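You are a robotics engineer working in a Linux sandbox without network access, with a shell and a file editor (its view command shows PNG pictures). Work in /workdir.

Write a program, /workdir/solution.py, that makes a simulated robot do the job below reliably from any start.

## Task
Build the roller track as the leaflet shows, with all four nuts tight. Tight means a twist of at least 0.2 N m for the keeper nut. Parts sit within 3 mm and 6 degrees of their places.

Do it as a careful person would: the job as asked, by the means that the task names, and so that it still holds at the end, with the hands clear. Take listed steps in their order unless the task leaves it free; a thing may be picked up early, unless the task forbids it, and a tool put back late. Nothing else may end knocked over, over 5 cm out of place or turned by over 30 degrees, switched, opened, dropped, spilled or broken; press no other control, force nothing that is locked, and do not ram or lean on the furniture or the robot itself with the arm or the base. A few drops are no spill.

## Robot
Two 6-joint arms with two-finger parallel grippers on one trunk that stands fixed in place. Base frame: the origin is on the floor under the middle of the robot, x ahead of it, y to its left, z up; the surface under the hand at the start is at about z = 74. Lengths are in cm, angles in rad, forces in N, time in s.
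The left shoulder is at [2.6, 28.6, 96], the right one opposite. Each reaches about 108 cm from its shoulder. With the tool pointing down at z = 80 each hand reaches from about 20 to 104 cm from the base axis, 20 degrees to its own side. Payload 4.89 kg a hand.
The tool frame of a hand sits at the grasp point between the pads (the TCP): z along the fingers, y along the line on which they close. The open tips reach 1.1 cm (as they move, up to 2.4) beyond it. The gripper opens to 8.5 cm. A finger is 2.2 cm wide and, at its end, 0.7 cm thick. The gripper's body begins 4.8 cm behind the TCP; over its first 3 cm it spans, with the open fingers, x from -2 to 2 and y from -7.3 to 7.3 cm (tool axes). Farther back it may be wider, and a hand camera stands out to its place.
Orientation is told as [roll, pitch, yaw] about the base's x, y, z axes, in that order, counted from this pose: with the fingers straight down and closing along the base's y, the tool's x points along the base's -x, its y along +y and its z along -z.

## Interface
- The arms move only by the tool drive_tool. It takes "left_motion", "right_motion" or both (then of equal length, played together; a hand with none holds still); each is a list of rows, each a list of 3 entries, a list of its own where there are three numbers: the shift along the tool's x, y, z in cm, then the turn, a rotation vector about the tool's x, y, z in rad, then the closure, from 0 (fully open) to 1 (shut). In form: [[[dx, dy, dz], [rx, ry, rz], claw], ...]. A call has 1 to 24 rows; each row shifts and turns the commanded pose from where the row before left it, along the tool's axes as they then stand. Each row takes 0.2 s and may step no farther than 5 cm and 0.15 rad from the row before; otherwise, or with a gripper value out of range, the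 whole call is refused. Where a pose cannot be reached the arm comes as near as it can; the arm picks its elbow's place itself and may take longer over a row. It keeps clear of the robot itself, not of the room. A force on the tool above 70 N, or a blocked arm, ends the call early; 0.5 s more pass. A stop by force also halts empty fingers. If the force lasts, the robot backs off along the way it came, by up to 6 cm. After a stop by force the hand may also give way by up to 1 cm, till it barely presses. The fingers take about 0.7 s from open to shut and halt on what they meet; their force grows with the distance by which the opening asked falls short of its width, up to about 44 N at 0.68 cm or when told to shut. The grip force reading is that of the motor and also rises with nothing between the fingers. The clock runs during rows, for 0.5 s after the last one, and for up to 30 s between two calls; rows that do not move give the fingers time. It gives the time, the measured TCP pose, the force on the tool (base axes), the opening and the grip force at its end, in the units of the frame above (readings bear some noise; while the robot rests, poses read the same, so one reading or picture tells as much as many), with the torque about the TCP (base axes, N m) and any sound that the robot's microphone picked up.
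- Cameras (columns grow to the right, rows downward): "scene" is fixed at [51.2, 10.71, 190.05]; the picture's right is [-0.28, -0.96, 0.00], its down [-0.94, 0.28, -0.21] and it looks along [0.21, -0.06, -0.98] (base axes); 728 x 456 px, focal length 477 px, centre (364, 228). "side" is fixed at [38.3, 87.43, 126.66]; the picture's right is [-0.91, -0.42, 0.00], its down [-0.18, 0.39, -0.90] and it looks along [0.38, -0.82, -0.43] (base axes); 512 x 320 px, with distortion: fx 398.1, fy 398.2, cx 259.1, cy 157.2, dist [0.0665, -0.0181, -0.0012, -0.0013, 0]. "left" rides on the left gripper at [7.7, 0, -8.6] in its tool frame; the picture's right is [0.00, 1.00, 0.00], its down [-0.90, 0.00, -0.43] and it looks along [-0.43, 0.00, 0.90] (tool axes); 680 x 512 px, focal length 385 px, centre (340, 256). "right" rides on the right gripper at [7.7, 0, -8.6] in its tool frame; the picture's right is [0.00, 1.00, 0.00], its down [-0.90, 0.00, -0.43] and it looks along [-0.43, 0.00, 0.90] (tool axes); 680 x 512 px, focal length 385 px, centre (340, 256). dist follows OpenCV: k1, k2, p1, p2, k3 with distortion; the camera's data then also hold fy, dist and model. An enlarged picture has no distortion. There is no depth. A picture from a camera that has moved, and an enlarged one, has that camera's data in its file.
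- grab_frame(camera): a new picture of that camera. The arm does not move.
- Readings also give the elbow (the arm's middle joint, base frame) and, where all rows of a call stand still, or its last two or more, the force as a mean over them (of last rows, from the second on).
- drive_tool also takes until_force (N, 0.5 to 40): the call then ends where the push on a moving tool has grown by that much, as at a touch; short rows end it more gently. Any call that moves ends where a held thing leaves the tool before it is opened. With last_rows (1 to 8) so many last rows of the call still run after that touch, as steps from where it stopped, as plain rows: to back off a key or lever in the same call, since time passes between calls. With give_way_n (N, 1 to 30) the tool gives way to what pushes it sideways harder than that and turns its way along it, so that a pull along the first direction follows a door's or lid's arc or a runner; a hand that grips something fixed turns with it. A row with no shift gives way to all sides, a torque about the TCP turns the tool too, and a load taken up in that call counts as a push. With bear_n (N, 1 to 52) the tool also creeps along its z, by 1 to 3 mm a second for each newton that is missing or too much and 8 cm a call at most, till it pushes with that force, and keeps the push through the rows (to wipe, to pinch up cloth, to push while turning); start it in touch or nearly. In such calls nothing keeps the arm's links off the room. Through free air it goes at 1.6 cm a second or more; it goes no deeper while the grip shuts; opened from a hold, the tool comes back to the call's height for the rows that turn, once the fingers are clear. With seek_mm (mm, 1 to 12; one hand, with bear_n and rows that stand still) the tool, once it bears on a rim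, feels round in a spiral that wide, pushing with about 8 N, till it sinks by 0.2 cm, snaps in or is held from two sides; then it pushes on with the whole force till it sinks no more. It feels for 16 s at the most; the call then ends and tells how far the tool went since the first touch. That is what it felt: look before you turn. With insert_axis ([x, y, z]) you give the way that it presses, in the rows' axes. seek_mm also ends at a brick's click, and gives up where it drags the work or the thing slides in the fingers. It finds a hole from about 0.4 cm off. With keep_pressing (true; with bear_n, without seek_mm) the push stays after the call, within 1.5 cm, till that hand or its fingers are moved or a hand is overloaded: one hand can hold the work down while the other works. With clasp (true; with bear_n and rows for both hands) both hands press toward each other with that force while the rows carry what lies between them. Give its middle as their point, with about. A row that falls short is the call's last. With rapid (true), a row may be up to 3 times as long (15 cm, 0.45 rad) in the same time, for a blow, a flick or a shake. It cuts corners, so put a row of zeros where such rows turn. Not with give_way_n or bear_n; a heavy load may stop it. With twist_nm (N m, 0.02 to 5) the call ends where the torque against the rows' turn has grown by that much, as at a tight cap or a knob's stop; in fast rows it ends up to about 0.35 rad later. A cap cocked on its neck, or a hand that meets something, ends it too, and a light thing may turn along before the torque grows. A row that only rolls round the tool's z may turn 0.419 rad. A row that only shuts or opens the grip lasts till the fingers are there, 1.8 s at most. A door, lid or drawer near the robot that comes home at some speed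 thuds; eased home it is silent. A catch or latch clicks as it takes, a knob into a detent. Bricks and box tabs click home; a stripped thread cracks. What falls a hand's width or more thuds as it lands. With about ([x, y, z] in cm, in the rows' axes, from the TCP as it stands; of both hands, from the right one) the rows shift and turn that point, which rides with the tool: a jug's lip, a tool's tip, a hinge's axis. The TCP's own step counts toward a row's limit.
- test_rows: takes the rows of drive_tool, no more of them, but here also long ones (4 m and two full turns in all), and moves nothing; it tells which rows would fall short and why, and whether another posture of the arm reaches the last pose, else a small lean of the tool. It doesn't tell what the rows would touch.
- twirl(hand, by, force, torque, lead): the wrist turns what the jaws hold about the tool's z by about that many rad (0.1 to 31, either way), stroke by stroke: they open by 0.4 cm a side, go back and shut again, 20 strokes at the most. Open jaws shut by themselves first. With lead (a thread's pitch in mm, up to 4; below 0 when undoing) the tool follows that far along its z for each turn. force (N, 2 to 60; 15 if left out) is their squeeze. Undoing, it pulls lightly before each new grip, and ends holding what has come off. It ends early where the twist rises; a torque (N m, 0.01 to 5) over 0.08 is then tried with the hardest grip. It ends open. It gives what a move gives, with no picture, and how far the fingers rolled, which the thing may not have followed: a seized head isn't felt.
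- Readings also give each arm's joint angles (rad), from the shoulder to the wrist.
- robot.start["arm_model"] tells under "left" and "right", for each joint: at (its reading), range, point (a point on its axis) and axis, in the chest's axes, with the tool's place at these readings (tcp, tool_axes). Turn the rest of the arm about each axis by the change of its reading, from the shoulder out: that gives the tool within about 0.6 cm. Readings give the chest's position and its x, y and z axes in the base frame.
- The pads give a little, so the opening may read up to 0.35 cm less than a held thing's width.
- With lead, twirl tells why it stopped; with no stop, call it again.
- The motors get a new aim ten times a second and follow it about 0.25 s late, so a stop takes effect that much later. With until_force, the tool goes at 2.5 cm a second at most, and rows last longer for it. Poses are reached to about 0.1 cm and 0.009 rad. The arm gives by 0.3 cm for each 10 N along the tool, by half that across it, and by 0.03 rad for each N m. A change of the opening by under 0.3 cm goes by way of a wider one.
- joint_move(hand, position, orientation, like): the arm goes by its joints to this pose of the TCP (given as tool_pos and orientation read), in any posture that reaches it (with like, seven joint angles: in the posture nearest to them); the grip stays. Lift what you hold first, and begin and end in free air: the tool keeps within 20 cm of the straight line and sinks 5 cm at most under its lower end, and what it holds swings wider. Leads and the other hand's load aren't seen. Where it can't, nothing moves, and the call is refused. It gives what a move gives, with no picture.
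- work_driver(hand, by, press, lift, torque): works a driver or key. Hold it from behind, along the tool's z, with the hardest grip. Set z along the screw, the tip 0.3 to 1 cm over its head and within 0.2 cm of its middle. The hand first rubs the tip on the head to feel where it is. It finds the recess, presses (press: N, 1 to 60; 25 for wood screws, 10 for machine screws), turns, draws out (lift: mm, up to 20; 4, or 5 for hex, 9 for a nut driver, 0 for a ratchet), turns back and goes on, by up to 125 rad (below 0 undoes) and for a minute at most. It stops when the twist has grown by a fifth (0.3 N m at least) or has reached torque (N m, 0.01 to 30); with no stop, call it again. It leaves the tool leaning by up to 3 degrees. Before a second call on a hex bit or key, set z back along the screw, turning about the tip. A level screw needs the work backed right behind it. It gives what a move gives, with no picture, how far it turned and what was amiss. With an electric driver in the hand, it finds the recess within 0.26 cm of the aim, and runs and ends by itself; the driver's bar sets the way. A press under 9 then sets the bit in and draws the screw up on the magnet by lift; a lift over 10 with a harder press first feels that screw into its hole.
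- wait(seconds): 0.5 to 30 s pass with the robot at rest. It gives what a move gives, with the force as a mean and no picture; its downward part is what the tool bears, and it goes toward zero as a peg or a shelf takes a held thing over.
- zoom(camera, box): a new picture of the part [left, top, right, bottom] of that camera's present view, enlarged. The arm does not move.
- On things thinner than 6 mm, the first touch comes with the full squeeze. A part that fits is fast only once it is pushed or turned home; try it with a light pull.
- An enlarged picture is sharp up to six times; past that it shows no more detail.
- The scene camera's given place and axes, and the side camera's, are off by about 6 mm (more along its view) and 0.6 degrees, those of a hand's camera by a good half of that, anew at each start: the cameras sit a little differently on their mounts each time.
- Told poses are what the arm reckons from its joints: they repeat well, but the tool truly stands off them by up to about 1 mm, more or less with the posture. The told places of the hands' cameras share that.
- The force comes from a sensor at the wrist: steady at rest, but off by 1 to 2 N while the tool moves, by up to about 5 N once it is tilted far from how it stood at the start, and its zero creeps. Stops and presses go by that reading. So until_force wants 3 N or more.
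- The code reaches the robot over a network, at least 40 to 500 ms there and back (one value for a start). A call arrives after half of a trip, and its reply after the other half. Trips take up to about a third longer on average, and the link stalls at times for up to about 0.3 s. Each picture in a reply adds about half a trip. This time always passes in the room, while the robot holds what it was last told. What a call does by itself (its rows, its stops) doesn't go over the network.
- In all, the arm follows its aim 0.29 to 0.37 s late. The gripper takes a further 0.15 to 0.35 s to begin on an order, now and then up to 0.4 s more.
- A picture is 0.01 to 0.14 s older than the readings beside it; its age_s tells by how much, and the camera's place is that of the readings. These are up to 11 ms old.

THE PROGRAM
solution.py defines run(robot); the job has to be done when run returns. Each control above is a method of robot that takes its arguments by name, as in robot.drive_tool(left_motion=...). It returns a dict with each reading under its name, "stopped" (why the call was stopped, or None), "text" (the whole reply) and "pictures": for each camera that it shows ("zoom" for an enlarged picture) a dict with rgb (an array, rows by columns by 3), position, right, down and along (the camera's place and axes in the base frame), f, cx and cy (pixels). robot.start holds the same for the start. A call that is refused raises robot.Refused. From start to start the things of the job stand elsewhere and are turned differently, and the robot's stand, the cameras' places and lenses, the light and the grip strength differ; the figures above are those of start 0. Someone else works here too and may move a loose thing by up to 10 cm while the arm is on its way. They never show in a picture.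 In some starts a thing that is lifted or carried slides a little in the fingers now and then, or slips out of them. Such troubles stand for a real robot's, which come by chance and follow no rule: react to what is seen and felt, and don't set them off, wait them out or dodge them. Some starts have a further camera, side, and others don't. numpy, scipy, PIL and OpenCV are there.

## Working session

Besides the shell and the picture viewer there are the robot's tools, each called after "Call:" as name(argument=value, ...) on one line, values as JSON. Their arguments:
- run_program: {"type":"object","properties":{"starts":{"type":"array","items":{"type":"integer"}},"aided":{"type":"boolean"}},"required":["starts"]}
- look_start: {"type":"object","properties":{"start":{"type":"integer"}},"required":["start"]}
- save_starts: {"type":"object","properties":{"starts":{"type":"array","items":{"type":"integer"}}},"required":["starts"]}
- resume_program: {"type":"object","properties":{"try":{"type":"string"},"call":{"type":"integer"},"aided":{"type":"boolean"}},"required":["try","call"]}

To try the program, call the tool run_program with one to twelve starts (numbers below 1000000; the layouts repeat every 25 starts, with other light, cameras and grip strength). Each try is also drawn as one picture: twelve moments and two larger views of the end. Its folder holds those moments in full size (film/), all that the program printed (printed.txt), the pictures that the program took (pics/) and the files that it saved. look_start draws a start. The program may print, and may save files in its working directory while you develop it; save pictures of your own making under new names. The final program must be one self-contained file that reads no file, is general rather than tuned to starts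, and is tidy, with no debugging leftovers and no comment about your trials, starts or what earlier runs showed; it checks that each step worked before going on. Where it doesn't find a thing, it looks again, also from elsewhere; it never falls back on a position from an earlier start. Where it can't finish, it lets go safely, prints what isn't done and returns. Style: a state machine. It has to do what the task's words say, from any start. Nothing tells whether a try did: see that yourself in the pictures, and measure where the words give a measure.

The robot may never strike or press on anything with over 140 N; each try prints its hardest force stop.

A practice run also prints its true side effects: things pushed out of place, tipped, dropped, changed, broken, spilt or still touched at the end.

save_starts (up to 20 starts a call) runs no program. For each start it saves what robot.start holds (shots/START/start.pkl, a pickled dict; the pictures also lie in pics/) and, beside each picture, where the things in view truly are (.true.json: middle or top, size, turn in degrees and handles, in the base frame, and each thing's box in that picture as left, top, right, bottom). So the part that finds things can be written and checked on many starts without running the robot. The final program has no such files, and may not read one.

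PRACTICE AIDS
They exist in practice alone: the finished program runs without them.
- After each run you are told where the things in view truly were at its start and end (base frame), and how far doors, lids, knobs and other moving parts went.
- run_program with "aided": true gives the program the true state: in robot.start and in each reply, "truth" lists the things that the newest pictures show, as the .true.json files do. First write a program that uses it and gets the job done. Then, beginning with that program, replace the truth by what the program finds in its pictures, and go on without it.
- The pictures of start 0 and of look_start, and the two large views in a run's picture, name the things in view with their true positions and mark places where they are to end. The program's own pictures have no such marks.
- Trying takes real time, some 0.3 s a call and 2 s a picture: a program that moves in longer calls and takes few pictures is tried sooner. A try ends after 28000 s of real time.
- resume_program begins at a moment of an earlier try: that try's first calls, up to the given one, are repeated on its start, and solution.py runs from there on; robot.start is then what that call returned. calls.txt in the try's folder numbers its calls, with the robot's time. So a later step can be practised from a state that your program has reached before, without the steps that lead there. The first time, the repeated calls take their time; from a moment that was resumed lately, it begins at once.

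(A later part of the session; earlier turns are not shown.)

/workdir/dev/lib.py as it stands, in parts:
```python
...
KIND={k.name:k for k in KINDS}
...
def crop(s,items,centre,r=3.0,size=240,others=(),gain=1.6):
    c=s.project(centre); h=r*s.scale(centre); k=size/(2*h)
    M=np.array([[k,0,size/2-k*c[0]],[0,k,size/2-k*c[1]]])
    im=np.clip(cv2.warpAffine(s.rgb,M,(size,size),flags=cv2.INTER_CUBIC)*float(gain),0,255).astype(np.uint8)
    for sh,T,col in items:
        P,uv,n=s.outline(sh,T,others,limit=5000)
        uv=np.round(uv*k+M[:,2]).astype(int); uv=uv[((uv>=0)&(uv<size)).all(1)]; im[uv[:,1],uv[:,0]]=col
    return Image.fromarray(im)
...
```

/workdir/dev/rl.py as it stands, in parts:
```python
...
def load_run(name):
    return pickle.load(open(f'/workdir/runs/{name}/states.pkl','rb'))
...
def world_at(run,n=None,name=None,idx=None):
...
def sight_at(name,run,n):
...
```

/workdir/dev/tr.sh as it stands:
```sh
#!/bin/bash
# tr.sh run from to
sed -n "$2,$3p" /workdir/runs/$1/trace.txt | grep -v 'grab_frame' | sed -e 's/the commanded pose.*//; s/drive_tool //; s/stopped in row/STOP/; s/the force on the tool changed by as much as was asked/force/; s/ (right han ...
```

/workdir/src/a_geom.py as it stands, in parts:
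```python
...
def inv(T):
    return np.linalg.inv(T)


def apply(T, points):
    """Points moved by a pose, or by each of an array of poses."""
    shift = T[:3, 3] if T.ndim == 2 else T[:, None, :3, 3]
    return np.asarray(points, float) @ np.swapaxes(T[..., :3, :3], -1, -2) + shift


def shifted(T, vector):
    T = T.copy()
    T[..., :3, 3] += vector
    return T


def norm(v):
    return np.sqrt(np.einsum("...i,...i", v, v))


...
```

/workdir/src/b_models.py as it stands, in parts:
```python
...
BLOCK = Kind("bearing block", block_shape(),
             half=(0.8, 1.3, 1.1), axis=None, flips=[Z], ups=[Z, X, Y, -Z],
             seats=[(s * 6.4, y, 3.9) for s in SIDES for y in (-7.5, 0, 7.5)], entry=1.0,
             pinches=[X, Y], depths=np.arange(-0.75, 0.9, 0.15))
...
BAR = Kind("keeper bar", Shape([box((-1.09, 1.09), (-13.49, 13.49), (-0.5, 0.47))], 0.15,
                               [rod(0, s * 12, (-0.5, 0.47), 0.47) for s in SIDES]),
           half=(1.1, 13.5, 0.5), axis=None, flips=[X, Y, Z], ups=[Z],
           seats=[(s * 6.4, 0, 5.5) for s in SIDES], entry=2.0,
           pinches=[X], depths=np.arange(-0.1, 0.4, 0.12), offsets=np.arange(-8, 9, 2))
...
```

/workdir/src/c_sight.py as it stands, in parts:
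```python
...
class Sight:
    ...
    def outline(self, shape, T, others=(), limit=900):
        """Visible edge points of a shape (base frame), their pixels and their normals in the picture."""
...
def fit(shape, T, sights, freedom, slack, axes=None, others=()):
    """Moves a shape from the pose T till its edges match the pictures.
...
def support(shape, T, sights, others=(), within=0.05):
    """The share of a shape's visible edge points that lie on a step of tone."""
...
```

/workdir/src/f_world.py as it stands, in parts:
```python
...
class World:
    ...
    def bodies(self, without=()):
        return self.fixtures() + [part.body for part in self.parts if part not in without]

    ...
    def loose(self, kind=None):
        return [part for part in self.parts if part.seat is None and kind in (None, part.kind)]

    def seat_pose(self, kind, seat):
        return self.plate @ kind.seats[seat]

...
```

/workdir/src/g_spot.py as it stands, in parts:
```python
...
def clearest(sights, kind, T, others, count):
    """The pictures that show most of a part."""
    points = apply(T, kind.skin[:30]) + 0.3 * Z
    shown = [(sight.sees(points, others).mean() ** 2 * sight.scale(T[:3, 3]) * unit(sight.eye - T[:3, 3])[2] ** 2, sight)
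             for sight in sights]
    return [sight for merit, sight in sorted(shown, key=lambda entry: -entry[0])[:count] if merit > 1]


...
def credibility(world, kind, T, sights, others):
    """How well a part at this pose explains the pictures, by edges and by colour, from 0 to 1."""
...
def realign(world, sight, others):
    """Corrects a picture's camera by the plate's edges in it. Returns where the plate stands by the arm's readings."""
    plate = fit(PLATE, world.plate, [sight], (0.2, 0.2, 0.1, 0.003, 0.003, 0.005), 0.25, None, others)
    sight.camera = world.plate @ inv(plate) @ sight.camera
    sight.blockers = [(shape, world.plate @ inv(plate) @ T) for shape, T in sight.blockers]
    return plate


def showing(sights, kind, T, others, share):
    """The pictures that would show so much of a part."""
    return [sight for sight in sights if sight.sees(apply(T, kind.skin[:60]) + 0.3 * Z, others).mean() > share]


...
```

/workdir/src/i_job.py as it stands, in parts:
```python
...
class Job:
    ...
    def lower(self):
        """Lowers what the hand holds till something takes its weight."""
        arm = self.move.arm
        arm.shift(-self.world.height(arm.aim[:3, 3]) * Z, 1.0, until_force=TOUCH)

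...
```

```bash
cd /workdir/dev; cat > u1.py <<'E'
from rl import *
ims=[]
for name in ('009_start29','009_start39'):
    run=load_run(name)
    w,arms,d=world_at(run,name='choose')
    print(name,'plate',w.plate[:3,3])
    for p in w.parts:
        if p.seat is None: print('  ',p.kind.name,apply(inv(w.plate),p.place).round(1),(inv(w.plate)@p.pose)[:3,:3].round(2).tolist() if p.kind in (BLOCK,BAR) else '')
    p=[p for p in w.loose() if p.kind is (BLOCK if '29' in name else BAR)][0]
    ss=[sight_at(name,run,l[0]) for l in run['looks'][-10:]]
    v=clearest(ss,p.kind,p.pose,w.bodies([p]),1)[0]
    ims.append(crop(v,[(p.kind.shape,p.pose,(255,0,0))],p.place,r=8 if '29' in name else 17,size=500))
Image.fromarray(np.hstack([np.array(i) for i in ims])).save('/workdir/pics/u1.png')
E
OPENBLAS_NUM_THREADS=1 timeout 200 python u1.py
```

```text
009_start29 plate [ 67.19  -53.002  73.902]
   keeper bar [-18.4  -4.8   0.5] [[1.0, -0.05, -0.0], [0.05, 1.0, -0.0], [0.0, 0.0, 1.0]]
   length stop [ -6.4 -23.3   3.7] 
   track roller [11.7 25.9  1.9] 
   track roller [-13.3  37.9   1.9] 
   track roller [10.8 38.5  1.9] 
   guide roller [-17.4  15.9   2. ] 
   guide roller [-17.9  23.    2. ] 
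   keeper nut [ -1.1 -34.9   0.7] 
   keeper nut [-13.5 -38.    0.8] 
   keeper nut [-18.6 -21.6   0.8] 
   keeper nut [-14.8 -42.8   0.8] 
   keeper bar [-11.   -8.1   0.5] [[-0.99, -0.15, -0.0], [0.15, -0.99, -0.0], [-0.0, -0.0, 1.0]]
   bearing block [  3.8 -28.8   0.8] [[-0.0, -0.01, 1.0], [-0.0, -1.0, -0.01], [1.0, -0.0, 0.0]]
009_start39 plate [ 84.957 -10.014  73.932]
   keeper bar [-9.8 10.5  0.5] [[-1.0, -0.08, -0.0], [0.08, -1.0, -0.0], [-0.0, -0.0, 1.0]]
   length stop [ -9.1 -24.1   3.7] 
   guide roller [-2.9 48.2  2. ] 
   guide roller [-20.2  34.4   2. ] 
   keeper nut [-13.5  -9.8   0.7] 
   keeper nut [ 13.7 -20.6   0.7] 
   keeper nut [ 16.6 -29.6   0.8] 
   keeper nut [ 21.9 -21.9   0.7] 
```

View /workdir/pics/u1.png

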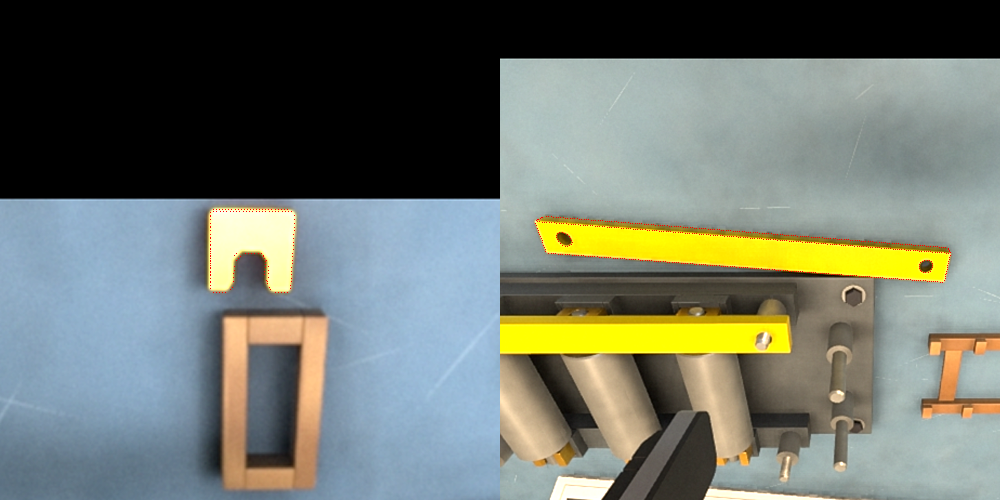

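```bash
cd /workdir/dev; cat > u2.py <<'E'
from rl import *
import collections
out=collections.defaultdict(list)
def merits(w,kind,seat,views,without,hs):
    T,others=w.seat_pose(kind,seat),w.bodies(without)
    views=clearest(views,kind,T,others,2)
    r=[]
    for h in hs:
        F=fit(kind.shape,shifted(T,h*Z),views,(0.05,0.05,0.03,0.003,0.003,0.015),0.15,None,others)
        r.append((support(kind.shape,F,views,others,0.07),credibility(w,kind,F,views,others)))
    return np.array(r)
hs=(-1,-0.5,0,0.5,1)
for name in sorted(os.path.basename(d) for d in glob.glob('/workdir/runs/009_*')):
    run=load_run(name); st=run['states']; seen=set()
    for i,(n,nm,d) in enumerate(st[:-1]):
        if nm not in('confirm','inspect'): continue
        ls=[l[0] for l in run['looks'] if n<l[0]<=st[i+1][0]]
        w,arms,d=world_at(run,idx=i)
        key=(nm,sum(p.seat is not None for p in w.parts))
        if key in seen or not ls: continue
        seen.add(key)
        ss=[sight_at(name,run,k) for k in ls]
        if nm=='confirm':
            kind=KIND[d['move'][1]]; seat=d['move'][-1]
            if seat is None: continue
            realign(w,ss[0],[(kind.shape,w.seat_pose(kind,seat))]+[p.body for p in w.parts])
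            out[nm,kind.name].append((name,seat,merits(w,kind,seat,ss,[],hs)))
        else:
            for s in ss: realign(w,s,[p.body for p in w.parts])
            for p in w.parts:
                if p.seat is not None:
                    v=showing(ss,p.kind,p.pose,w.bodies([p]),0.6)
                    if v: out[nm,p.kind.name].append((name,p.seat,merits(w,p.kind,p.seat,v,[p],hs)))
pickle.dump(dict(out),open('u2.pkl','wb'))
for k,v in sorted(out.items()):
    A=np.array([e[2] for e in v])
    print(k,len(v),'edge min/5%/med',np.percentile(A[:,2,0],[0,5,50]).round(2),'cred',np.percentile(A[:,2,1],[0,5,50]).round(2),'nominal-raised',np.percentile(A[:,2,0]-A[:,3:,0].max(1),[0,5,50]).round(2),'nominal-lower.5',np.percentile(A[:,2,0]-A[:,1,0],[0,5,50]).round(2),'lower1',np.percentile(A[:,2,0]-A[:,0,0],[0,5,50]).round(2))
E
OPENBLAS_NUM_THREADS=1 timeout 560 python u2.py
```

```text
('confirm', 'bearing block') 59 edge min/5%/med [0.65 0.81 0.88] cred [0.65 0.81 0.88] nominal-raised [-0.04  0.16  0.23] nominal-lower.5 [0.06 0.15 0.23] lower1 [0.19 0.27 0.35]
('confirm', 'guide roller') 14 edge min/5%/med [0.84 0.85 0.89] cred [0.84 0.85 0.88] nominal-raised [0.09 0.09 0.14] nominal-lower.5 [0.38 0.4  0.45] lower1 [0.39 0.4  0.43]
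('confirm', 'keeper bar') 17 edge min/5%/med [0.86 0.92 0.98] cred [0.86 0.92 0.98] nominal-raised [0.   0.01 0.06] nominal-lower.5 [0.03 0.05 0.32] lower1 [0.23 0.29 0.42]
('confirm', 'keeper nut') 32 edge min/5%/med [0.69 0.79 0.9 ] cred [0.69 0.79 0.9 ] nominal-raised [0.26 0.27 0.49] nominal-lower.5 [0.24 0.39 0.49] lower1 [0.25 0.27 0.38]
('confirm', 'length stop') 6 edge min/5%/med [0.94 0.94 0.97] cred [0.94 0.94 0.97] nominal-raised [0.08 0.08 0.16] nominal-lower.5 [0.12 0.13 0.17] lower1 [0.21 0.22 0.32]
('confirm', 'track roller') 27 edge min/5%/med [0.64 0.71 0.8 ] cred [0.64 0.69 0.8 ] nominal-raised [0.14 0.16 0.23] nominal-lower.5 [0.13 0.15 0.27] lower1 [0.12 0.22 0.36]
('inspect', 'bearing block') 96 edge min/5%/med [0.71 0.76 0.87] cred [0.71 0.76 0.87] nominal-raised [-0.    0.15  0.27] nominal-lower.5 [-0.09  0.11  0.28] lower1 [0.14 0.21 0.37]
('inspect', 'guide roller') 26 edge min/5%/med [0.82 0.87 0.92] cred [0.78 0.87 0.92] nominal-raised [0.12 0.12 0.36] nominal-lower.5 [0.11 0.14 0.39] lower1 [0.35 0.39 0.54]
('inspect', 'keeper bar') 58 edge min/5%/med [0.6  0.71 0.88] cred [0.6  0.71 0.88] nominal-raised [-0.13  0.04  0.3 ] nominal-lower.5 [-0.28 -0.12  0.12] lower1 [0.15 0.2  0.45]
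('inspect', 'keeper nut') 84 edge min/5%/med [0.61 0.81 0.94] cred [0.37 0.62 0.92] nominal-raised [-0.04 -0.02  0.03] nominal-lower.5 [-0.    0.02  0.17] lower1 [0.26 0.29 0.4 ]
('inspect', 'length stop') 6 edge min/5%/med [0.75 0.76 0.85] cred [0.75 0.76 0.85] nominal-raised [0.05 0.06 0.26] nominal-lower.5 [-0.03 -0.03  0.26] lower1 [0.29 0.29 0.38]
('inspect', 'track roller') 114 edge min/5%/med [0.76 0.78 0.88] cred [0.76 0.78 0.88] nominal-raised [0.13 0.22 0.36] nominal-lower.5 [0.26 0.32 0.42] lower1 [0.24 0.34 0.5 ]
```

```bash
cd /workdir/runs; ../dev/tr.sh 009_start36 122 150 | grep -v '    seat\|recognise guide\|recognise keeper nut\|recognise length'; echo; ../dev/tr.sh 009_start27 280 335 | grep -v '    seat\|recognise guide\|recognise keeper nut\|recognise length'; echo; grep -h -A14 'approach track roller' 009_start25/trace.txt | grep -m2 -A1 '] carry' | cut -c1-200; echo; for d in 009_*; do awk '/approach keeper bar/{h=$0} /held keeper bar/{if(h!=""){n=split(h,a,"hold"); getline t; print a[2], $0, t; h=""}}' $d/trace.txt | sed 's/held keeper bar//; s/truth-expected.*//' | head -4; done
```

```text
  #68 l r1 c0.62 t=176.0 pos [91.04, 7.5, 80.36] F [-0.2, 0.1, -0.1] op 3.2  
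  #69 l r3 c0.62 t=177.4 pos [91.03, 7.51, 82.85] F [0.1, -0.1, -0.4] op 3.2  
  #70 l r5 c0.62 t=179.3 pos [91.04, 7.51, 86.22] F [0.0, 0.0, -0.3] op 3.2  
* 179 bearing block in place
[71] choose
[71] approach bearing block [88.1, -45.0, 75.0] -> 3 right cost 2.6 w 2.6 room 3 tilt 7/8 hold [0.33, 0.0, 2.52]
* 179 bearing block: no way to it
  #72 r r3 c0.47 t=183.8 pos [43.8, -41.93, 112.23] F [0.5, 0.2, 0.0] op 4.46  
  #73 l r22 c0.62 t=189.0 pos [35.11, 66.42, 110.02] F [0.0, -0.6, 0.4] op 3.2  
  #74 r r2 c0.47 t=190.3 pos [43.79, -41.93, 112.23] F [0.2, 0.4, 0.3] op 4.46  
[74] search
  #75 r r13 c0.0 t=193.8 pos [87.34, -42.14, 93.76] F [0.2, 0.1, 0.1] op 8.5  
  #77 r r23 c0.0 t=199.6 pos [87.34, -47.84, 93.81] F [0.2, 0.7, 0.4] op 8.5  
    recognise bearing block True [88.14, -44.97, 75.03] moved [0.016, 0.036] merit 0.68
    recognise bearing block True [68.88, -32.48, 75.04] moved [0.099, 0.033] merit 0.88
    recognise bearing block True [66.73, -44.67, 75.02] moved [0.084, 0.001] merit 0.79
[78] choose
[78] approach bearing block [68.9, -32.5, 75.0] -> 3 right cost 2.6 w 2.6 room 3 tilt 7/8 hold [0.33, 0.0, 2.52]
  #79 r r21 c0.47 t=208.2 pos [68.71, -32.27, 84.88] F [0.5, 0.0, 0.7] op 4.46  
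    recognise bearing block True [68.9, -32.45, 75.04] moved [0.041, 0.011] merit 0.93
[80] grip

[144] approach bearing block [107.5, -26.2, 75.0] -> 1 right cost 6.2 w 1.6 room 3 tilt 30/30 hold [-0.0, 1.52, 2.63]
  #145 r r10 c0.59 t=306.3 pos [106.2, -27.17, 86.26] F [-1.6, 1.3, 0.3] op 3.53  
    recognise bearing block True [107.49, -26.18, 75.0] moved [0.075, 0.038] merit 0.86
[146] grip
  #147 r r6 c0.59 UF t=310.7 pos [106.23, -27.17, 77.61] F [-1.3, 2.1, 1.1] op 3.53  
  #148 r r1 c0.59 UF t=311.6 pos [106.32, -27.03, 77.62] F [-1.3, 1.5, 0.6] op 3.53  
    home_in [0.045, 0.088, 0.021] -> [-0.045, -0.052, 0.011] [0.0024, -0.0002, 0.0006]
  #149 r r1 c1.0 t=313.1 pos [106.31, -27.03, 77.62] F [-1.5, 1.7, 0.5] op 1.6  
[149] carry
  #150 r r15 c1.0 t=316.9 pos [78.5, -1.45, 87.43] F [-0.3, 0.6, 0.1] op 1.6  
[150] line_up
    held bearing block 0.97 shift [0.057, -0.01, 0.415] turn [-0.007, 0.415, 0.012]
    truth-fit [-0.1, -0.07, -0.49] truth-expected [-0.04, -0.08, -0.07] tilt 0
  #152 r r7 c1.0 UF t=320.5 pos [78.53, -2.54, 81.24] F [-0.9, 0.1, -0.4] op 1.6  
    held bearing block 0.1 shift [0.0, 0.0, 0.0] turn [0.0, 0.0, 0.0]
    truth-fit [-0.08, -0.04, -0.49] truth-expected [-0.08, -0.04, -0.49] tilt 24
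[153] put_aside
* 320 bearing block: to be taken afresh
[153] carry
  #154 r r12 c1.0 t=324.0 pos [63.93, -26.61, 86.86] F [-1.4, 0.3, -0.8] op 1.6  
[154] set_down
    held bearing block 0.98 shift [0.006, -0.003, 0.03] turn [-0.0, 0.003, 0.008]
    truth-fit [-0.05, -0.04, -0.53] truth-expected [-0.04, -0.04, -0.5] tilt 24
  #156 r r10 c1.0 UF t=329.2 pos [64.01, -26.64, 77.23] F [-0.7, 0.1, 1.2] op 1.6 STOP 10: force; 
  #157 r r1 c1.0 t=330.1 pos [64.0, -26.64, 77.23] F [-1.0, 0.1, 1.6] op 1.6  
  #158 r r1 c0.74 t=331.8 pos [64.01, -26.64, 77.23] F [-1.1, 0.0, -0.1] op 2.2  
  #159 r r3 c0.74 t=333.2 pos [63.9, -26.64, 79.7] F [-1.6, -0.1, -0.3] op 2.2  
  #160 r r6 c0.74 t=335.1 pos [63.87, -26.67, 86.8] F [-1.2, 0.1, -0.3] op 2.2  
    recognise bearing block True [64.02, -24.24, 75.0] moved [0.339, 0.026] merit 0.97
* 335 bearing block set down on the table
[161] choose
[161] approach bearing block [64.0, -24.2, 75.0] -> 1 right cost 1.5 w 2.6 room 3 tilt 0/0 hold [0.0, 0.0, 2.39]
  #162 r r16 c0.47 t=339.7 pos [64.02, -24.25, 85.88] F [-0.5, -0.2, 0.3] op 4.52  
    recognise bearing block True [64.04, -24.35, 75.0] moved [0.111, 0.003] merit 0.87
[163] grip
  #164 r r5 c0.47 UF t=344.0 pos [63.99, -24.34, 77.35] F [-0.2, -0.1, 0.5] op 4.52  
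    home_in [0.049, -0.007, 0.043] -> [0.049, -0.007, 0.043] [-0.002, 0.0001, -0.0028]
  #165 r r1 c1.0 t=346.1 pos [63.99, -24.34, 77.36] F [-0.4, -0.4, 0.1] op 2.58  
[165] carry
  #166 r r13 c1.0 t=349.5 pos [78.54, 0.03, 87.01] F [-1.1, -0.8, -0.3] op 2.58  
[166] line_up
    held bearing block 0.8 shift [-0.051, 0.008, 0.019] turn [-0.001, -0.003, 0.002]
    truth-fit [0.04, -0.03, -0.15] truth-expected [-0.01, -0.02, -0.13] tilt 0
  #168 r r6 c1.0 UF t=352.9 pos [78.44, -0.01, 81.37] F [-1.1, 0.3, -0.2] op 2.58  
    held bearing block 0.88 shift [0.07, -0.006, -0.001] turn [-0.002, 0.003, 0.004]
    truth-fit [-0.13, -0.08, -0.09] truth-expected [-0.06, -0.09, -0.09] tilt 0
  #170 r r1 c1.0 UF t=354.2 pos [78.46, 0.09, 81.45] F [-0.7, -0.1, -0.5] op 2.58  
  #171 r r1 c1.0 UF t=355.1 pos [78.56, 0.0, 81.51] F [-1.0, -0.1, -0.1] op 2.58  

[137] carry
  #138 drive_tool r rows 18 claw 1.0 {} t=311.0 pos [86.99, -7.53, 87.41] F [0.1, 0.9, -3.6] M [-0.14, -0.04, 0.0] op 3.81  
--
[153] carry
  #154 drive_tool l rows 14 claw 1.0 {} t=346.0 pos [85.01, 0.03, 86.71] F [0.6, 0.5, 0.0] M [-0.07, 0.11, 0.03] op 0.0 stopped in row 14 (left hand): the held thing left the tool; the commanded pose 

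 [0.0, 4.59, 2.19]      1.01 shift [-0.037, 0.009, -0.006] turn [-0.001, -0.002, -0.001]     truth-fit [0.01, 0.04, -0.01] 
 [0.0, 3.73, 2.01]      0.91 shift [-0.031, -0.012, 0.578] turn [0.001, 0.109, 0.002]     truth-fit [-0.03, 0.1, -0.08] 
 [-0.0, 0.0, 2.27]      1.07 shift [-0.006, -0.005, 0.084] turn [-0.0, -0.005, -0.002]     truth-fit [-0.19, 0.04, -0.17] 
 [0.0, 4.62, 2.31]      1.05 shift [0.242, -0.011, -0.057] turn [-0.001, 0.002, 0.005]     truth-fit [-0.38, 0.08, -0.23] 
 [-0.0, -4.53, 1.96]      0.95 shift [-0.416, -0.001, 0.56] turn [0.0, 0.063, -0.003]     truth-fit [-0.31, 0.03, -0.21] 
 [-0.0, -4.0, 2.03]      1.04 shift [0.026, -0.005, 0.073] turn [-0.0, 0.02, 0.005]     truth-fit [-0.13, 0.04, -0.15] 
 [0.0, -0.0, 2.03]      1.08 shift [0.019, -0.004, 0.099] turn [-0.001, 0.01, 0.0]     truth-fit [-0.0, -0.05, -0.11] 
 [0.0, -4.59, 2.19]      1.07 shift [0.017, -0.007, -0.004] turn [-0.0, 0.002, 0.006]     truth-fit [0.01, -0.01, -0.02] 
 [0.0, -4.0, 2.03]      1.06 shift [-0.038, -0.006, 0.032] turn [-0.0, -0.001, -0.002]     truth-fit [0.13, 0.07, -0.13] 
 [0.0, 4.59, 2.19]      0.95 shift [0.002, -0.007, 0.012] turn [0.001, 0.005, 0.0]     truth-fit [0.06, 0.04, -0.05] 
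 [-0.0, 4.0, 2.03]      0.94 shift [0.009, -0.012, 0.046] turn [0.0, 0.006, 0.002]     truth-fit [-0.18, -0.01, -0.11] 
 [-0.0, -4.59, 2.19]      1.01 shift [-0.072, 0.001, -0.001] turn [0.0, -0.01, -0.001]     truth-fit [0.19, -0.02, -0.17] 
 [0.0, -4.0, 2.03]      1.04 shift [-0.001, -0.015, 0.068] turn [-0.001, 0.003, 0.001]     truth-fit [0.02, -0.07, -0.13] 
 [0.0, 4.0, 2.03]      0.84 shift [0.134, 0.038, 0.535] turn [0.0, 0.031, -0.003]     truth-fit [1.92, -0.04, -0.26] 
 [-0.0, 4.0, 2.03]      0.9 shift [-0.035, 0.038, 0.042] turn [0.0, 0.008, -0.002]     truth-fit [1.83, -0.08, -0.08] 
 [0.0, -4.27, 2.01]      0.9 shift [-0.007, 0.01, 0.087] turn [0.0, -0.014, -0.001]     truth-fit [0.03, -0.06, 0.16] 
 [-0.0, -4.0, 2.03]      1.05 shift [0.001, 0.007, 0.014] turn [0.0, 0.003, 0.0]     truth-fit [-0.04, -0.07, -0.13] 
 [0.0, -4.0, 2.03]      1.06 shift [-0.008, -0.023, 0.042] turn [0.001, -0.003, 0.003]     truth-fit [0.04, 0.0, -0.19] 
 [0.0, 4.59, 2.19]      1.03 shift [-0.051, 0.02, -0.023] turn [-0.001, -0.002, -0.008]     truth-fit [0.03, -0.03, -0.01] 
 [-0.0, 4.0, 2.03]      1.0 shift [0.012, 0.001, 0.078] turn [0.001, 0.008, -0.001]     truth-fit [-0.2, 0.0, -0.08] 
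 [0.0, -4.0, 2.03]      1.01 shift [0.002, 0.031, 0.051] turn [-0.0, 0.009, -0.003]     truth-fit [-0.07, -0.01, -0.14] 
 [0.0, 4.0, 2.03]      1.05 shift [0.014, -0.009, 0.066] turn [-0.0, 0.019, -0.001]     truth-fit [-0.13, 0.06, -0.23] 
```

```bash
cd /workdir/dev; cat > u3.py <<'E'
from rl import *
ims=[]
for name,ns in (('009_start27',(151,153,155)),('009_start43',None)):
    run=load_run(name)
    if ns is None:
        i=[i for i,s in enumerate(run['states']) if s[1]=='put_aside'][0]
        ns=[l[0] for l in run['looks'] if run['states'][i-1][0]<l[0]<=run['states'][i+3][0]][:3]
    row=[]
    for n in ns:
        e=[e for e in run['events'] if e[0]=='held' and e[1]==n]
        if not e: continue
        e=e[0]
        s=sight_at(name,run,n); k=KIND[e[2]]
        w,_,_=world_at(run,idx=max(i for i,x in enumerate(run['states']) if x[0]<n))
        print(name,n,[round(support(k.shape,T,[s],o,0.03),2) for T in e[3:5] for o in ((),w.bodies())],[len(s.outline(k.shape,T)[0]) for T in e[3:5]], s.eye)
        row.append(np.array(crop(s,[(k.shape,e[3],(255,0,0)),(k.shape,e[4],(0,255,0))],e[4][:3,3],r=4,size=330,gain=1.2)))
    while len(row)<3: row.append(row[-1]*0)
    ims.append(np.hstack(row))
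Image.fromarray(np.vstack(ims)).save('/workdir/pics/u3.png')
E
OPENBLAS_NUM_THREADS=1 timeout 200 python u3.py; ./tr.sh 009_start43 250 280 | grep -v '  #'
```

```text
009_start27 151 [0.97, 0.97, 0.74, 0.74] [90, 120] [ 78.73  -12.727  91.303]
009_start27 153 [0.51, 0.0, 0.51, 0.0] [90, 90] [ 78.902 -14.416  80.216]
009_start27 155 [0.88, 0.88, 0.92, 0.92] [91, 90] [ 64.296 -38.484  85.812]
009_start43 134 [0.97, 0.97, 0.79, 0.79] [91, 121] [ 78.818 -12.554  91.105]
009_start43 136 [0.24, 0.0, 0.24, 0.0] [91, 91] [ 78.879 -14.227  80.362]
009_start43 138 [0.96, 0.96, 0.97, 0.97] [91, 91] [ 52.756 -15.253  86.049]
[130] grip
    home_in [-0.015, 0.01, 0.06] -> [-0.015, 0.01, 0.06] [-0.0009, 0.0037, 0.0042]
[132] carry
[133] line_up
    held bearing block 0.97 shift [0.13, -0.003, 0.329] turn [-0.002, 0.407, 0.003]
    truth-fit [0.01, 0.0, -0.42] truth-expected [0.14, -0.0, -0.09] tilt 0
    held bearing block 0.1 shift [0.0, 0.0, 0.0] turn [0.0, 0.0, 0.0]
    truth-fit [-0.03, 0.07, -0.4] truth-expected [-0.03, 0.07, -0.4] tilt 23
[136] put_aside
* 283 bearing block: to be taken afresh
[136] carry
[137] set_down
    held bearing block 1.06 shift [0.006, 0.017, 0.024] turn [0.0, 0.001, -0.005]
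    truth-fit [-0.04, -0.02, -0.4] truth-expected [-0.03, -0.01, -0.38] tilt 23
    recognise bearing block True [67.01, -15.09, 75.06] moved [0.115, 0.016] merit 0.96
* 299 bearing block set down on the table
[144] choose
```

View /workdir/pics/u3.png

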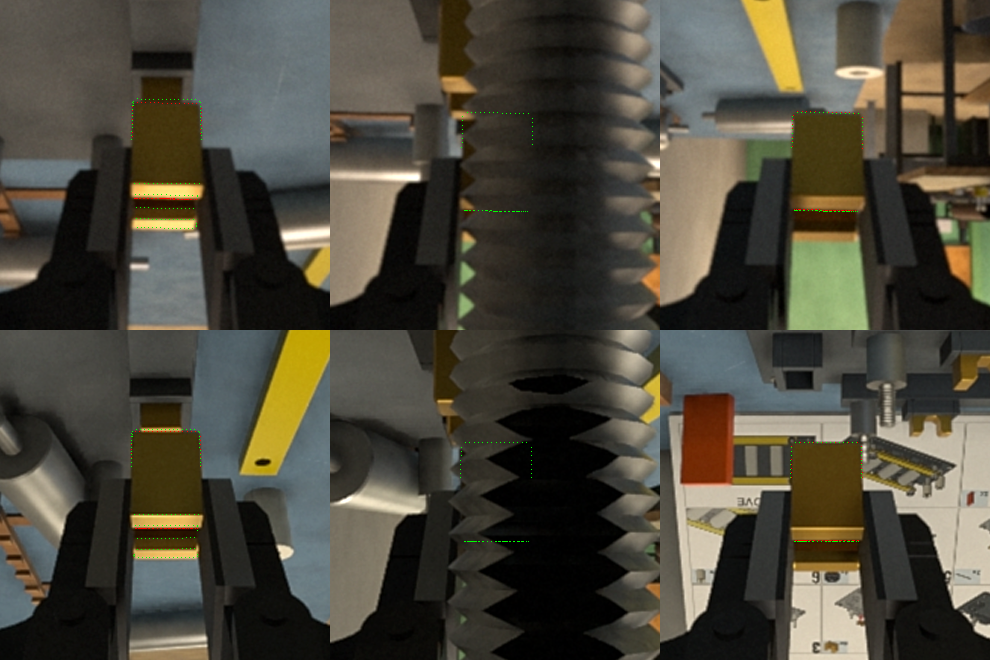

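```bash
cd /workdir/dev; cat > u4.py <<'E'
import re,glob,numpy as np,sys
for f in sorted(glob.glob(f'/workdir/runs/{sys.argv[1]}_*/trace.txt')):
    L=open(f).read().split('\n'); first=False
    for i,l in enumerate(L):
        if '] carry' in l: first=True
        if '] approach' in l: ap=l
        if l.startswith('    held'):
            v=[eval(x) for x in re.findall(r'\[[^\]]*\]',l)]
            t=[eval(x) for x in re.findall(r'\[[^\]]*\]',L[i+1])] if 'truth-fit' in L[i+1] else None
            big=np.linalg.norm(v[0])>0.2 or np.linalg.norm(v[1])>0.04 or (t and np.linalg.norm(np.array(t[0])-[0,0,-.1])>0.2)
            if first and big: print(f.split('/')[-2][4:],i,l.strip()[5:],L[i+1].strip() if t else '',ap[ap.find('tilt'):ap.find('hold')])
            first=False
E
python u4.py 009 | grep -v 'start27 [0-9]\{4\}\|start37 [0-9]\{4\}' | cut -c1-210
```

```text
start25 231 bearing block 0.85 shift [-0.116, 0.008, 0.305] turn [0.004, 0.005, 0.001] truth-fit [0.12, 0.01, -0.1] truth-expected [0.0, 0.02, 0.21] tilt 0 tilt 0/0 
start25 277 track roller 0.9 shift [0.101, 0.003, 0.17] turn [-0.0, -0.042, -0.007] truth-fit [0.0, 0.04, -0.12] truth-expected [0.11, 0.04, 0.05] tilt 2 tilt 0/0 
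start25 500 keeper bar 0.91 shift [-0.031, -0.012, 0.578] turn [0.001, 0.109, 0.002] truth-fit [-0.03, 0.1, -0.08] truth-expected [-0.06, 0.09, 0.5] tilt 6 tilt 6/8 
start27 70 keeper bar 1.07 shift [-0.006, -0.005, 0.084] turn [-0.0, -0.005, -0.002] truth-fit [-0.19, 0.04, -0.17] truth-expected [-0.2, 0.03, -0.08] tilt 0 tilt 0/0 
start27 292 bearing block 0.97 shift [0.057, -0.01, 0.415] turn [-0.007, 0.415, 0.012] truth-fit [-0.1, -0.07, -0.49] truth-expected [-0.04, -0.08, -0.07] tilt 0 tilt 30/30 
start27 304 bearing block 0.98 shift [0.006, -0.003, 0.03] turn [-0.0, 0.003, 0.008] truth-fit [-0.05, -0.04, -0.53] truth-expected [-0.04, -0.04, -0.5] tilt 24 tilt 30/30 
start27 492 keeper bar 1.05 shift [0.242, -0.011, -0.057] turn [-0.001, 0.002, 0.005] truth-fit [-0.38, 0.08, -0.23] truth-expected [-0.14, 0.07, -0.29] tilt 0 tilt 15/15 
start27 501 keeper bar 0.98 shift [-0.362, 0.012, 0.21] turn [0.001, 0.032, -0.006] truth-fit [0.01, 0.01, -0.31] truth-expected [-0.35, 0.03, -0.1] tilt 1 tilt 15/15 
start27 531 keeper bar 0.95 shift [-0.416, -0.001, 0.56] turn [0.0, 0.063, -0.003] truth-fit [-0.31, 0.03, -0.21] truth-expected [-0.72, 0.03, 0.35] tilt 0 tilt 14/15 
start28 1005 length stop 0.94 shift [-0.242, -0.04, 0.33] turn [-0.006, 0.024, 0.007] truth-fit [0.05, 0.0, -0.02] truth-expected [-0.2, -0.04, 0.31] tilt 0 tilt 0/0 
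start29 230 bearing block 0.96 shift [-0.063, -0.023, 0.054] turn [-0.002, -0.001, 0.005] truth-fit [0.22, 0.0, -0.16] truth-expected [0.16, -0.02, -0.11] tilt 0 tilt 0/0 
start36 190 bearing block 0.75 shift [-0.115, -0.002, 0.496] turn [0.011, -0.006, 0.001] truth-fit [0.11, -0.01, -0.29] truth-expected [-0.0, -0.01, 0.21] tilt 0 tilt 0/0 
start36 674 keeper nut 0.98 shift [-0.228, 0.0, -0.016] turn [0.003, -0.004, -0.008] truth-fit [0.01, -0.07, -0.2] truth-expected [-0.21, -0.07, -0.22] tilt 1 tilt 15/15 
start37 132 bearing block 0.8 shift [-0.008, 0.004, 0.021] turn [-0.001, 0.0, -0.005] truth-fit [-0.06, -0.23, -0.09] truth-expected [-0.07, -0.23, -0.07] tilt 0 tilt 15/15 
start37 233 bearing block 0.92 shift [0.019, -0.021, -0.0] turn [0.004, 0.001, -0.001] truth-fit [0.18, -0.0, 0.0] truth-expected [0.2, -0.02, 0.0] tilt 1 tilt 8/8 
start37 456 keeper bar 1.01 shift [-0.072, 0.001, -0.001] turn [0.0, -0.01, -0.001] truth-fit [0.19, -0.02, -0.17] truth-expected [0.12, -0.02, -0.17] tilt 0 tilt 15/15 
start37 538 keeper nut 0.92 shift [-0.204, -0.006, -0.034] turn [-0.002, -0.002, -0.0]  tilt 0/0 
start37 597 keeper nut 1.05 shift [-0.014, 0.0, 0.033] turn [-0.001, -0.007, -0.0] truth-fit [0.21, -0.02, -0.03] truth-expected [0.2, -0.02, -0.0] tilt 0 tilt 0/0 
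start39 441 keeper bar 0.84 shift [0.134, 0.038, 0.535] turn [0.0, 0.031, -0.003] truth-fit [1.92, -0.04, -0.26] truth-expected [2.05, 0.0, 0.27] tilt 2 tilt 14/0 
start39 499 keeper bar 0.99 shift [0.474, 0.0, 0.099] turn [-0.0, 0.075, -0.001] truth-fit [1.63, -0.02, -0.53] truth-expected [2.1, -0.02, -0.44] tilt 6 tilt 14/0 
start39 522 keeper bar 0.9 shift [-0.035, 0.038, 0.042] turn [0.0, 0.008, -0.002] truth-fit [1.83, -0.08, -0.08] truth-expected [1.8, -0.05, -0.04] tilt 0 tilt 0/0 
start39 613 keeper bar 0.9 shift [-0.007, 0.01, 0.087] turn [0.0, -0.014, -0.001] truth-fit [0.03, -0.06, 0.16] truth-expected [0.03, -0.05, 0.25] tilt 2 tilt 3/7 
start43 257 bearing block 0.97 shift [0.13, -0.003, 0.329] turn [-0.002, 0.407, 0.003] truth-fit [0.01, 0.0, -0.42] truth-expected [0.14, -0.0, -0.09] tilt 0 tilt 30/30 
start43 269 bearing block 1.06 shift [0.006, 0.017, 0.024] turn [0.0, 0.001, -0.005] truth-fit [-0.04, -0.02, -0.4] truth-expected [-0.03, -0.01, -0.38] tilt 23 tilt 30/30 
start43 511 keeper bar 1.0 shift [0.012, 0.001, 0.078] turn [0.001, 0.008, -0.001] truth-fit [-0.2, 0.0, -0.08] truth-expected [-0.19, 0.0, -0.01] tilt 0 tilt 0/0 
```

```bash
cd /workdir/runs; for d in 007_* 009_*; do grep -n 'approach keeper bar\|keeper bar: it slipped\|keeper bar in place\|keeper bar set down' $d/trace.txt | sed 's/approach keeper bar//; s/cost.*room//' | head -12 | awk -v d=$d '{printf "%s | ", $0} END {print d}' | cut -c1-700; done
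```

```text
345:[205]  [66.7, -7.4, 74.5] -> 1 right  3 tilt 15/15 hold [0.0, 4.34, 2.19] | 007_start0
360:[211]  [69.6, -3.7, 74.5] -> 1 right  3 tilt 7/7 hold [0.0, 4.03, 2.13] | 392:[230]  [62.8, -10.7, 74.5] -> 0 right  3 tilt 0/0 hold [0.0, 3.75, 2.03] | 007_start1
429:[209]  [66.7, -7.5, 74.5] -> 1 right  3 tilt 15/15 hold [0.0, 4.59, 2.19] | 461:* 506 keeper bar in place | 463:[226]  [97.5, -8.1, 74.4] -> None right  3 tilt 15/15 hold [-0.0, 8.65, 2.43] | 474:* 520 keeper bar: it slipped out of the fingers | 488:[239]  [81.0, -15.3, 77.8] -> 0 right  3 tilt 6/8 hold [0.0, 3.73, 2.01] | 520:* 564 keeper bar in place | 009_start25
58:[35]  [73.9, 6.8, 74.4] -> None left  2 tilt 0/0 hold [-0.0, 0.0, 2.27] | 80:* 121 keeper bar set down on the table | 478:[238]  [66.8, 3.5, 74.4] -> 1 right  3 tilt 15/15 hold [0.0, 4.62, 2.31] | 511:* 510 keeper bar set down on the table | 513:[256]  [70.0, 3.6, 74.5] -> 1 right  3 tilt 11/15 hold [0.0, -4.53, 1.96] | 519:[259]  [69.9, 3.8, 74.9] -> 1 right  3 tilt 14/15 hold [-0.0, -4.53, 1.96] | 555:* 548 keeper bar in place | 557:[279]  [64.1, 45.2, 74.4] -> 0 left  3 tilt 0/0 hold [-0.0, -4.0, 2.03] | 590:* 581 keeper bar in place | 802:[399]  [78.5, 0.1, 80.0] -> None right  2 tilt 2/0 hold [0.0, 4.0, 2.03] | 818:* 1404 keeper bar: it slipped out of the fingers | 831:[415]  [78.5, 
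58:[35]  [73.0, -0.5, 74.4] -> None right  3 tilt 0/0 hold [0.0, -0.0, 2.03] | 81:* 142 keeper bar set down on the table | 419:[213]  [65.5, 0.0, 74.4] -> 1 right  3 tilt 15/15 hold [0.0, -4.59, 2.19] | 450:* 527 keeper bar in place | 452:[229]  [64.1, -42.0, 74.5] -> 0 right  3 tilt 0/0 hold [0.0, -4.0, 2.03] | 487:* 568 keeper bar in place | 759:[381]  [78.6, -0.0, 79.7] -> None right  2 tilt 2/0 hold [-0.0, 4.0, 2.03] | 772:* 1546 keeper bar: it slipped out of the fingers | 784:[397]  [78.6, 0.0, 79.9] -> None right  2 tilt 2/0 hold [0.0, 4.0, 2.03] | 789:[399]  [78.6, 0.0, 79.6] -> None right  2 tilt 2/0 hold [0.0, 4.0, 2.03] | 805:* 1581 keeper bar: it slipped out of the fingers | 817:[
59:[36]  [57.4, -45.4, 74.5] -> None right  3 tilt 0/0 hold [-0.0, 0.0, 2.03] | 72:* 135 keeper bar: it slipped out of the fingers | 009_start29
427:[210]  [73.3, 16.7, 74.5] -> 1 left  3 tilt 15/15 hold [0.0, 4.59, 2.19] | 459:* 507 keeper bar in place | 461:[227]  [66.0, 4.5, 74.4] -> 0 right  3 tilt 0/0 hold [-0.0, 4.0, 2.15] | 473:* 527 keeper bar: it slipped out of the fingers | 485:[242]  [65.6, 4.6, 74.5] -> 0 right  3 tilt 0/0 hold [-0.0, 4.0, 2.03] | 520:* 576 keeper bar in place | 009_start36
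443:[223]  [71.5, 0.1, 74.5] -> 1 right  3 tilt 15/15 hold [-0.0, -4.59, 2.19] | 476:* 613 keeper bar in place | 478:[241]  [64.7, -5.2, 74.5] -> 0 right  3 tilt 0/0 hold [0.0, -4.0, 2.03] | 510:* 646 keeper bar in place | 789:[393]  [78.5, 0.1, 80.1] -> None right  2 tilt 2/0 hold [0.0, 4.0, 2.03] | 795:[396]  [78.6, 0.1, 79.6] -> None right  2 tilt 2/0 hold [0.0, 4.0, 2.03] | 808:* 1609 keeper bar: it slipped out of the fingers | 820:[412]  [78.6, 0.1, 79.9] -> None right  2 tilt 1/0 hold [0.0, -4.0, 2.03] | 837:* 1646 keeper bar: it slipped out of the fingers | 849:[429]  [78.5, 0.1, 80.0] -> None right  2 tilt 2/0 hold [0.0, 4.0, 2.03] | 854:[431]  [78.6, 0.1, 79.6] -> None right  2 tilt
387:[192]  [65.1, -14.0, 74.5] -> 1 right  3 tilt 0/0 hold [-0.0, 4.0, 2.03] | 399:* 457 keeper bar: it slipped out of the fingers | 415:[207]  [76.8, -4.5, 78.2] -> 1 right  3 tilt 14/0 hold [0.0, 4.0, 2.03] | 420:[209]  [76.3, -4.3, 78.4] -> 1 right  3 tilt 15/0 hold [0.0, 4.0, 2.03] | 425:[211]  [78.1, -5.1, 78.4] -> None right  3 tilt 12/0 hold [0.0, 4.0, 2.03] | 430:[213]  [76.5, -4.5, 78.5] -> 1 right  3 tilt 14/0 hold [0.0, 4.0, 2.03] | 509:* 586 keeper bar set down on the table | 511:[253]  [63.8, -10.1, 74.5] -> 1 right  3 tilt 0/0 hold [-0.0, 4.0, 2.03] | 597:[296]  [91.7, -12.0, 80.2] -> 0 right  3 tilt 4/0 hold [0.0, -4.0, 2.39] | 602:[298]  [91.6, -11.8, 81.0] -> 0 right  3 tilt
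388:[192]  [70.6, -20.1, 74.4] -> 1 right  3 tilt 0/0 hold [-0.0, -4.0, 2.03] | 421:* 449 keeper bar in place | 423:[210]  [65.5, -10.0, 74.4] -> 0 right  3 tilt 0/0 hold [0.0, -4.0, 2.03] | 456:* 476 keeper bar in place | 009_start42
460:[227]  [72.2, 4.0, 74.5] -> 1 right  3 tilt 15/15 hold [0.0, 4.59, 2.19] | 496:* 499 keeper bar in place | 498:[248]  [64.9, 3.3, 74.5] -> 0 right  3 tilt 0/0 hold [-0.0, 4.0, 2.03] | 529:* 523 keeper bar in place | 009_start43
381:[186]  [71.6, -14.9, 74.4] -> 1 right  3 tilt 0/0 hold [0.0, -4.0, 2.03] | 410:* 397 keeper bar in place | 412:[200]  [64.2, -6.1, 74.4] -> 0 right  3 tilt 0/0 hold [0.0, 4.0, 2.03] | 444:* 422 keeper bar in place | 009_start44
```

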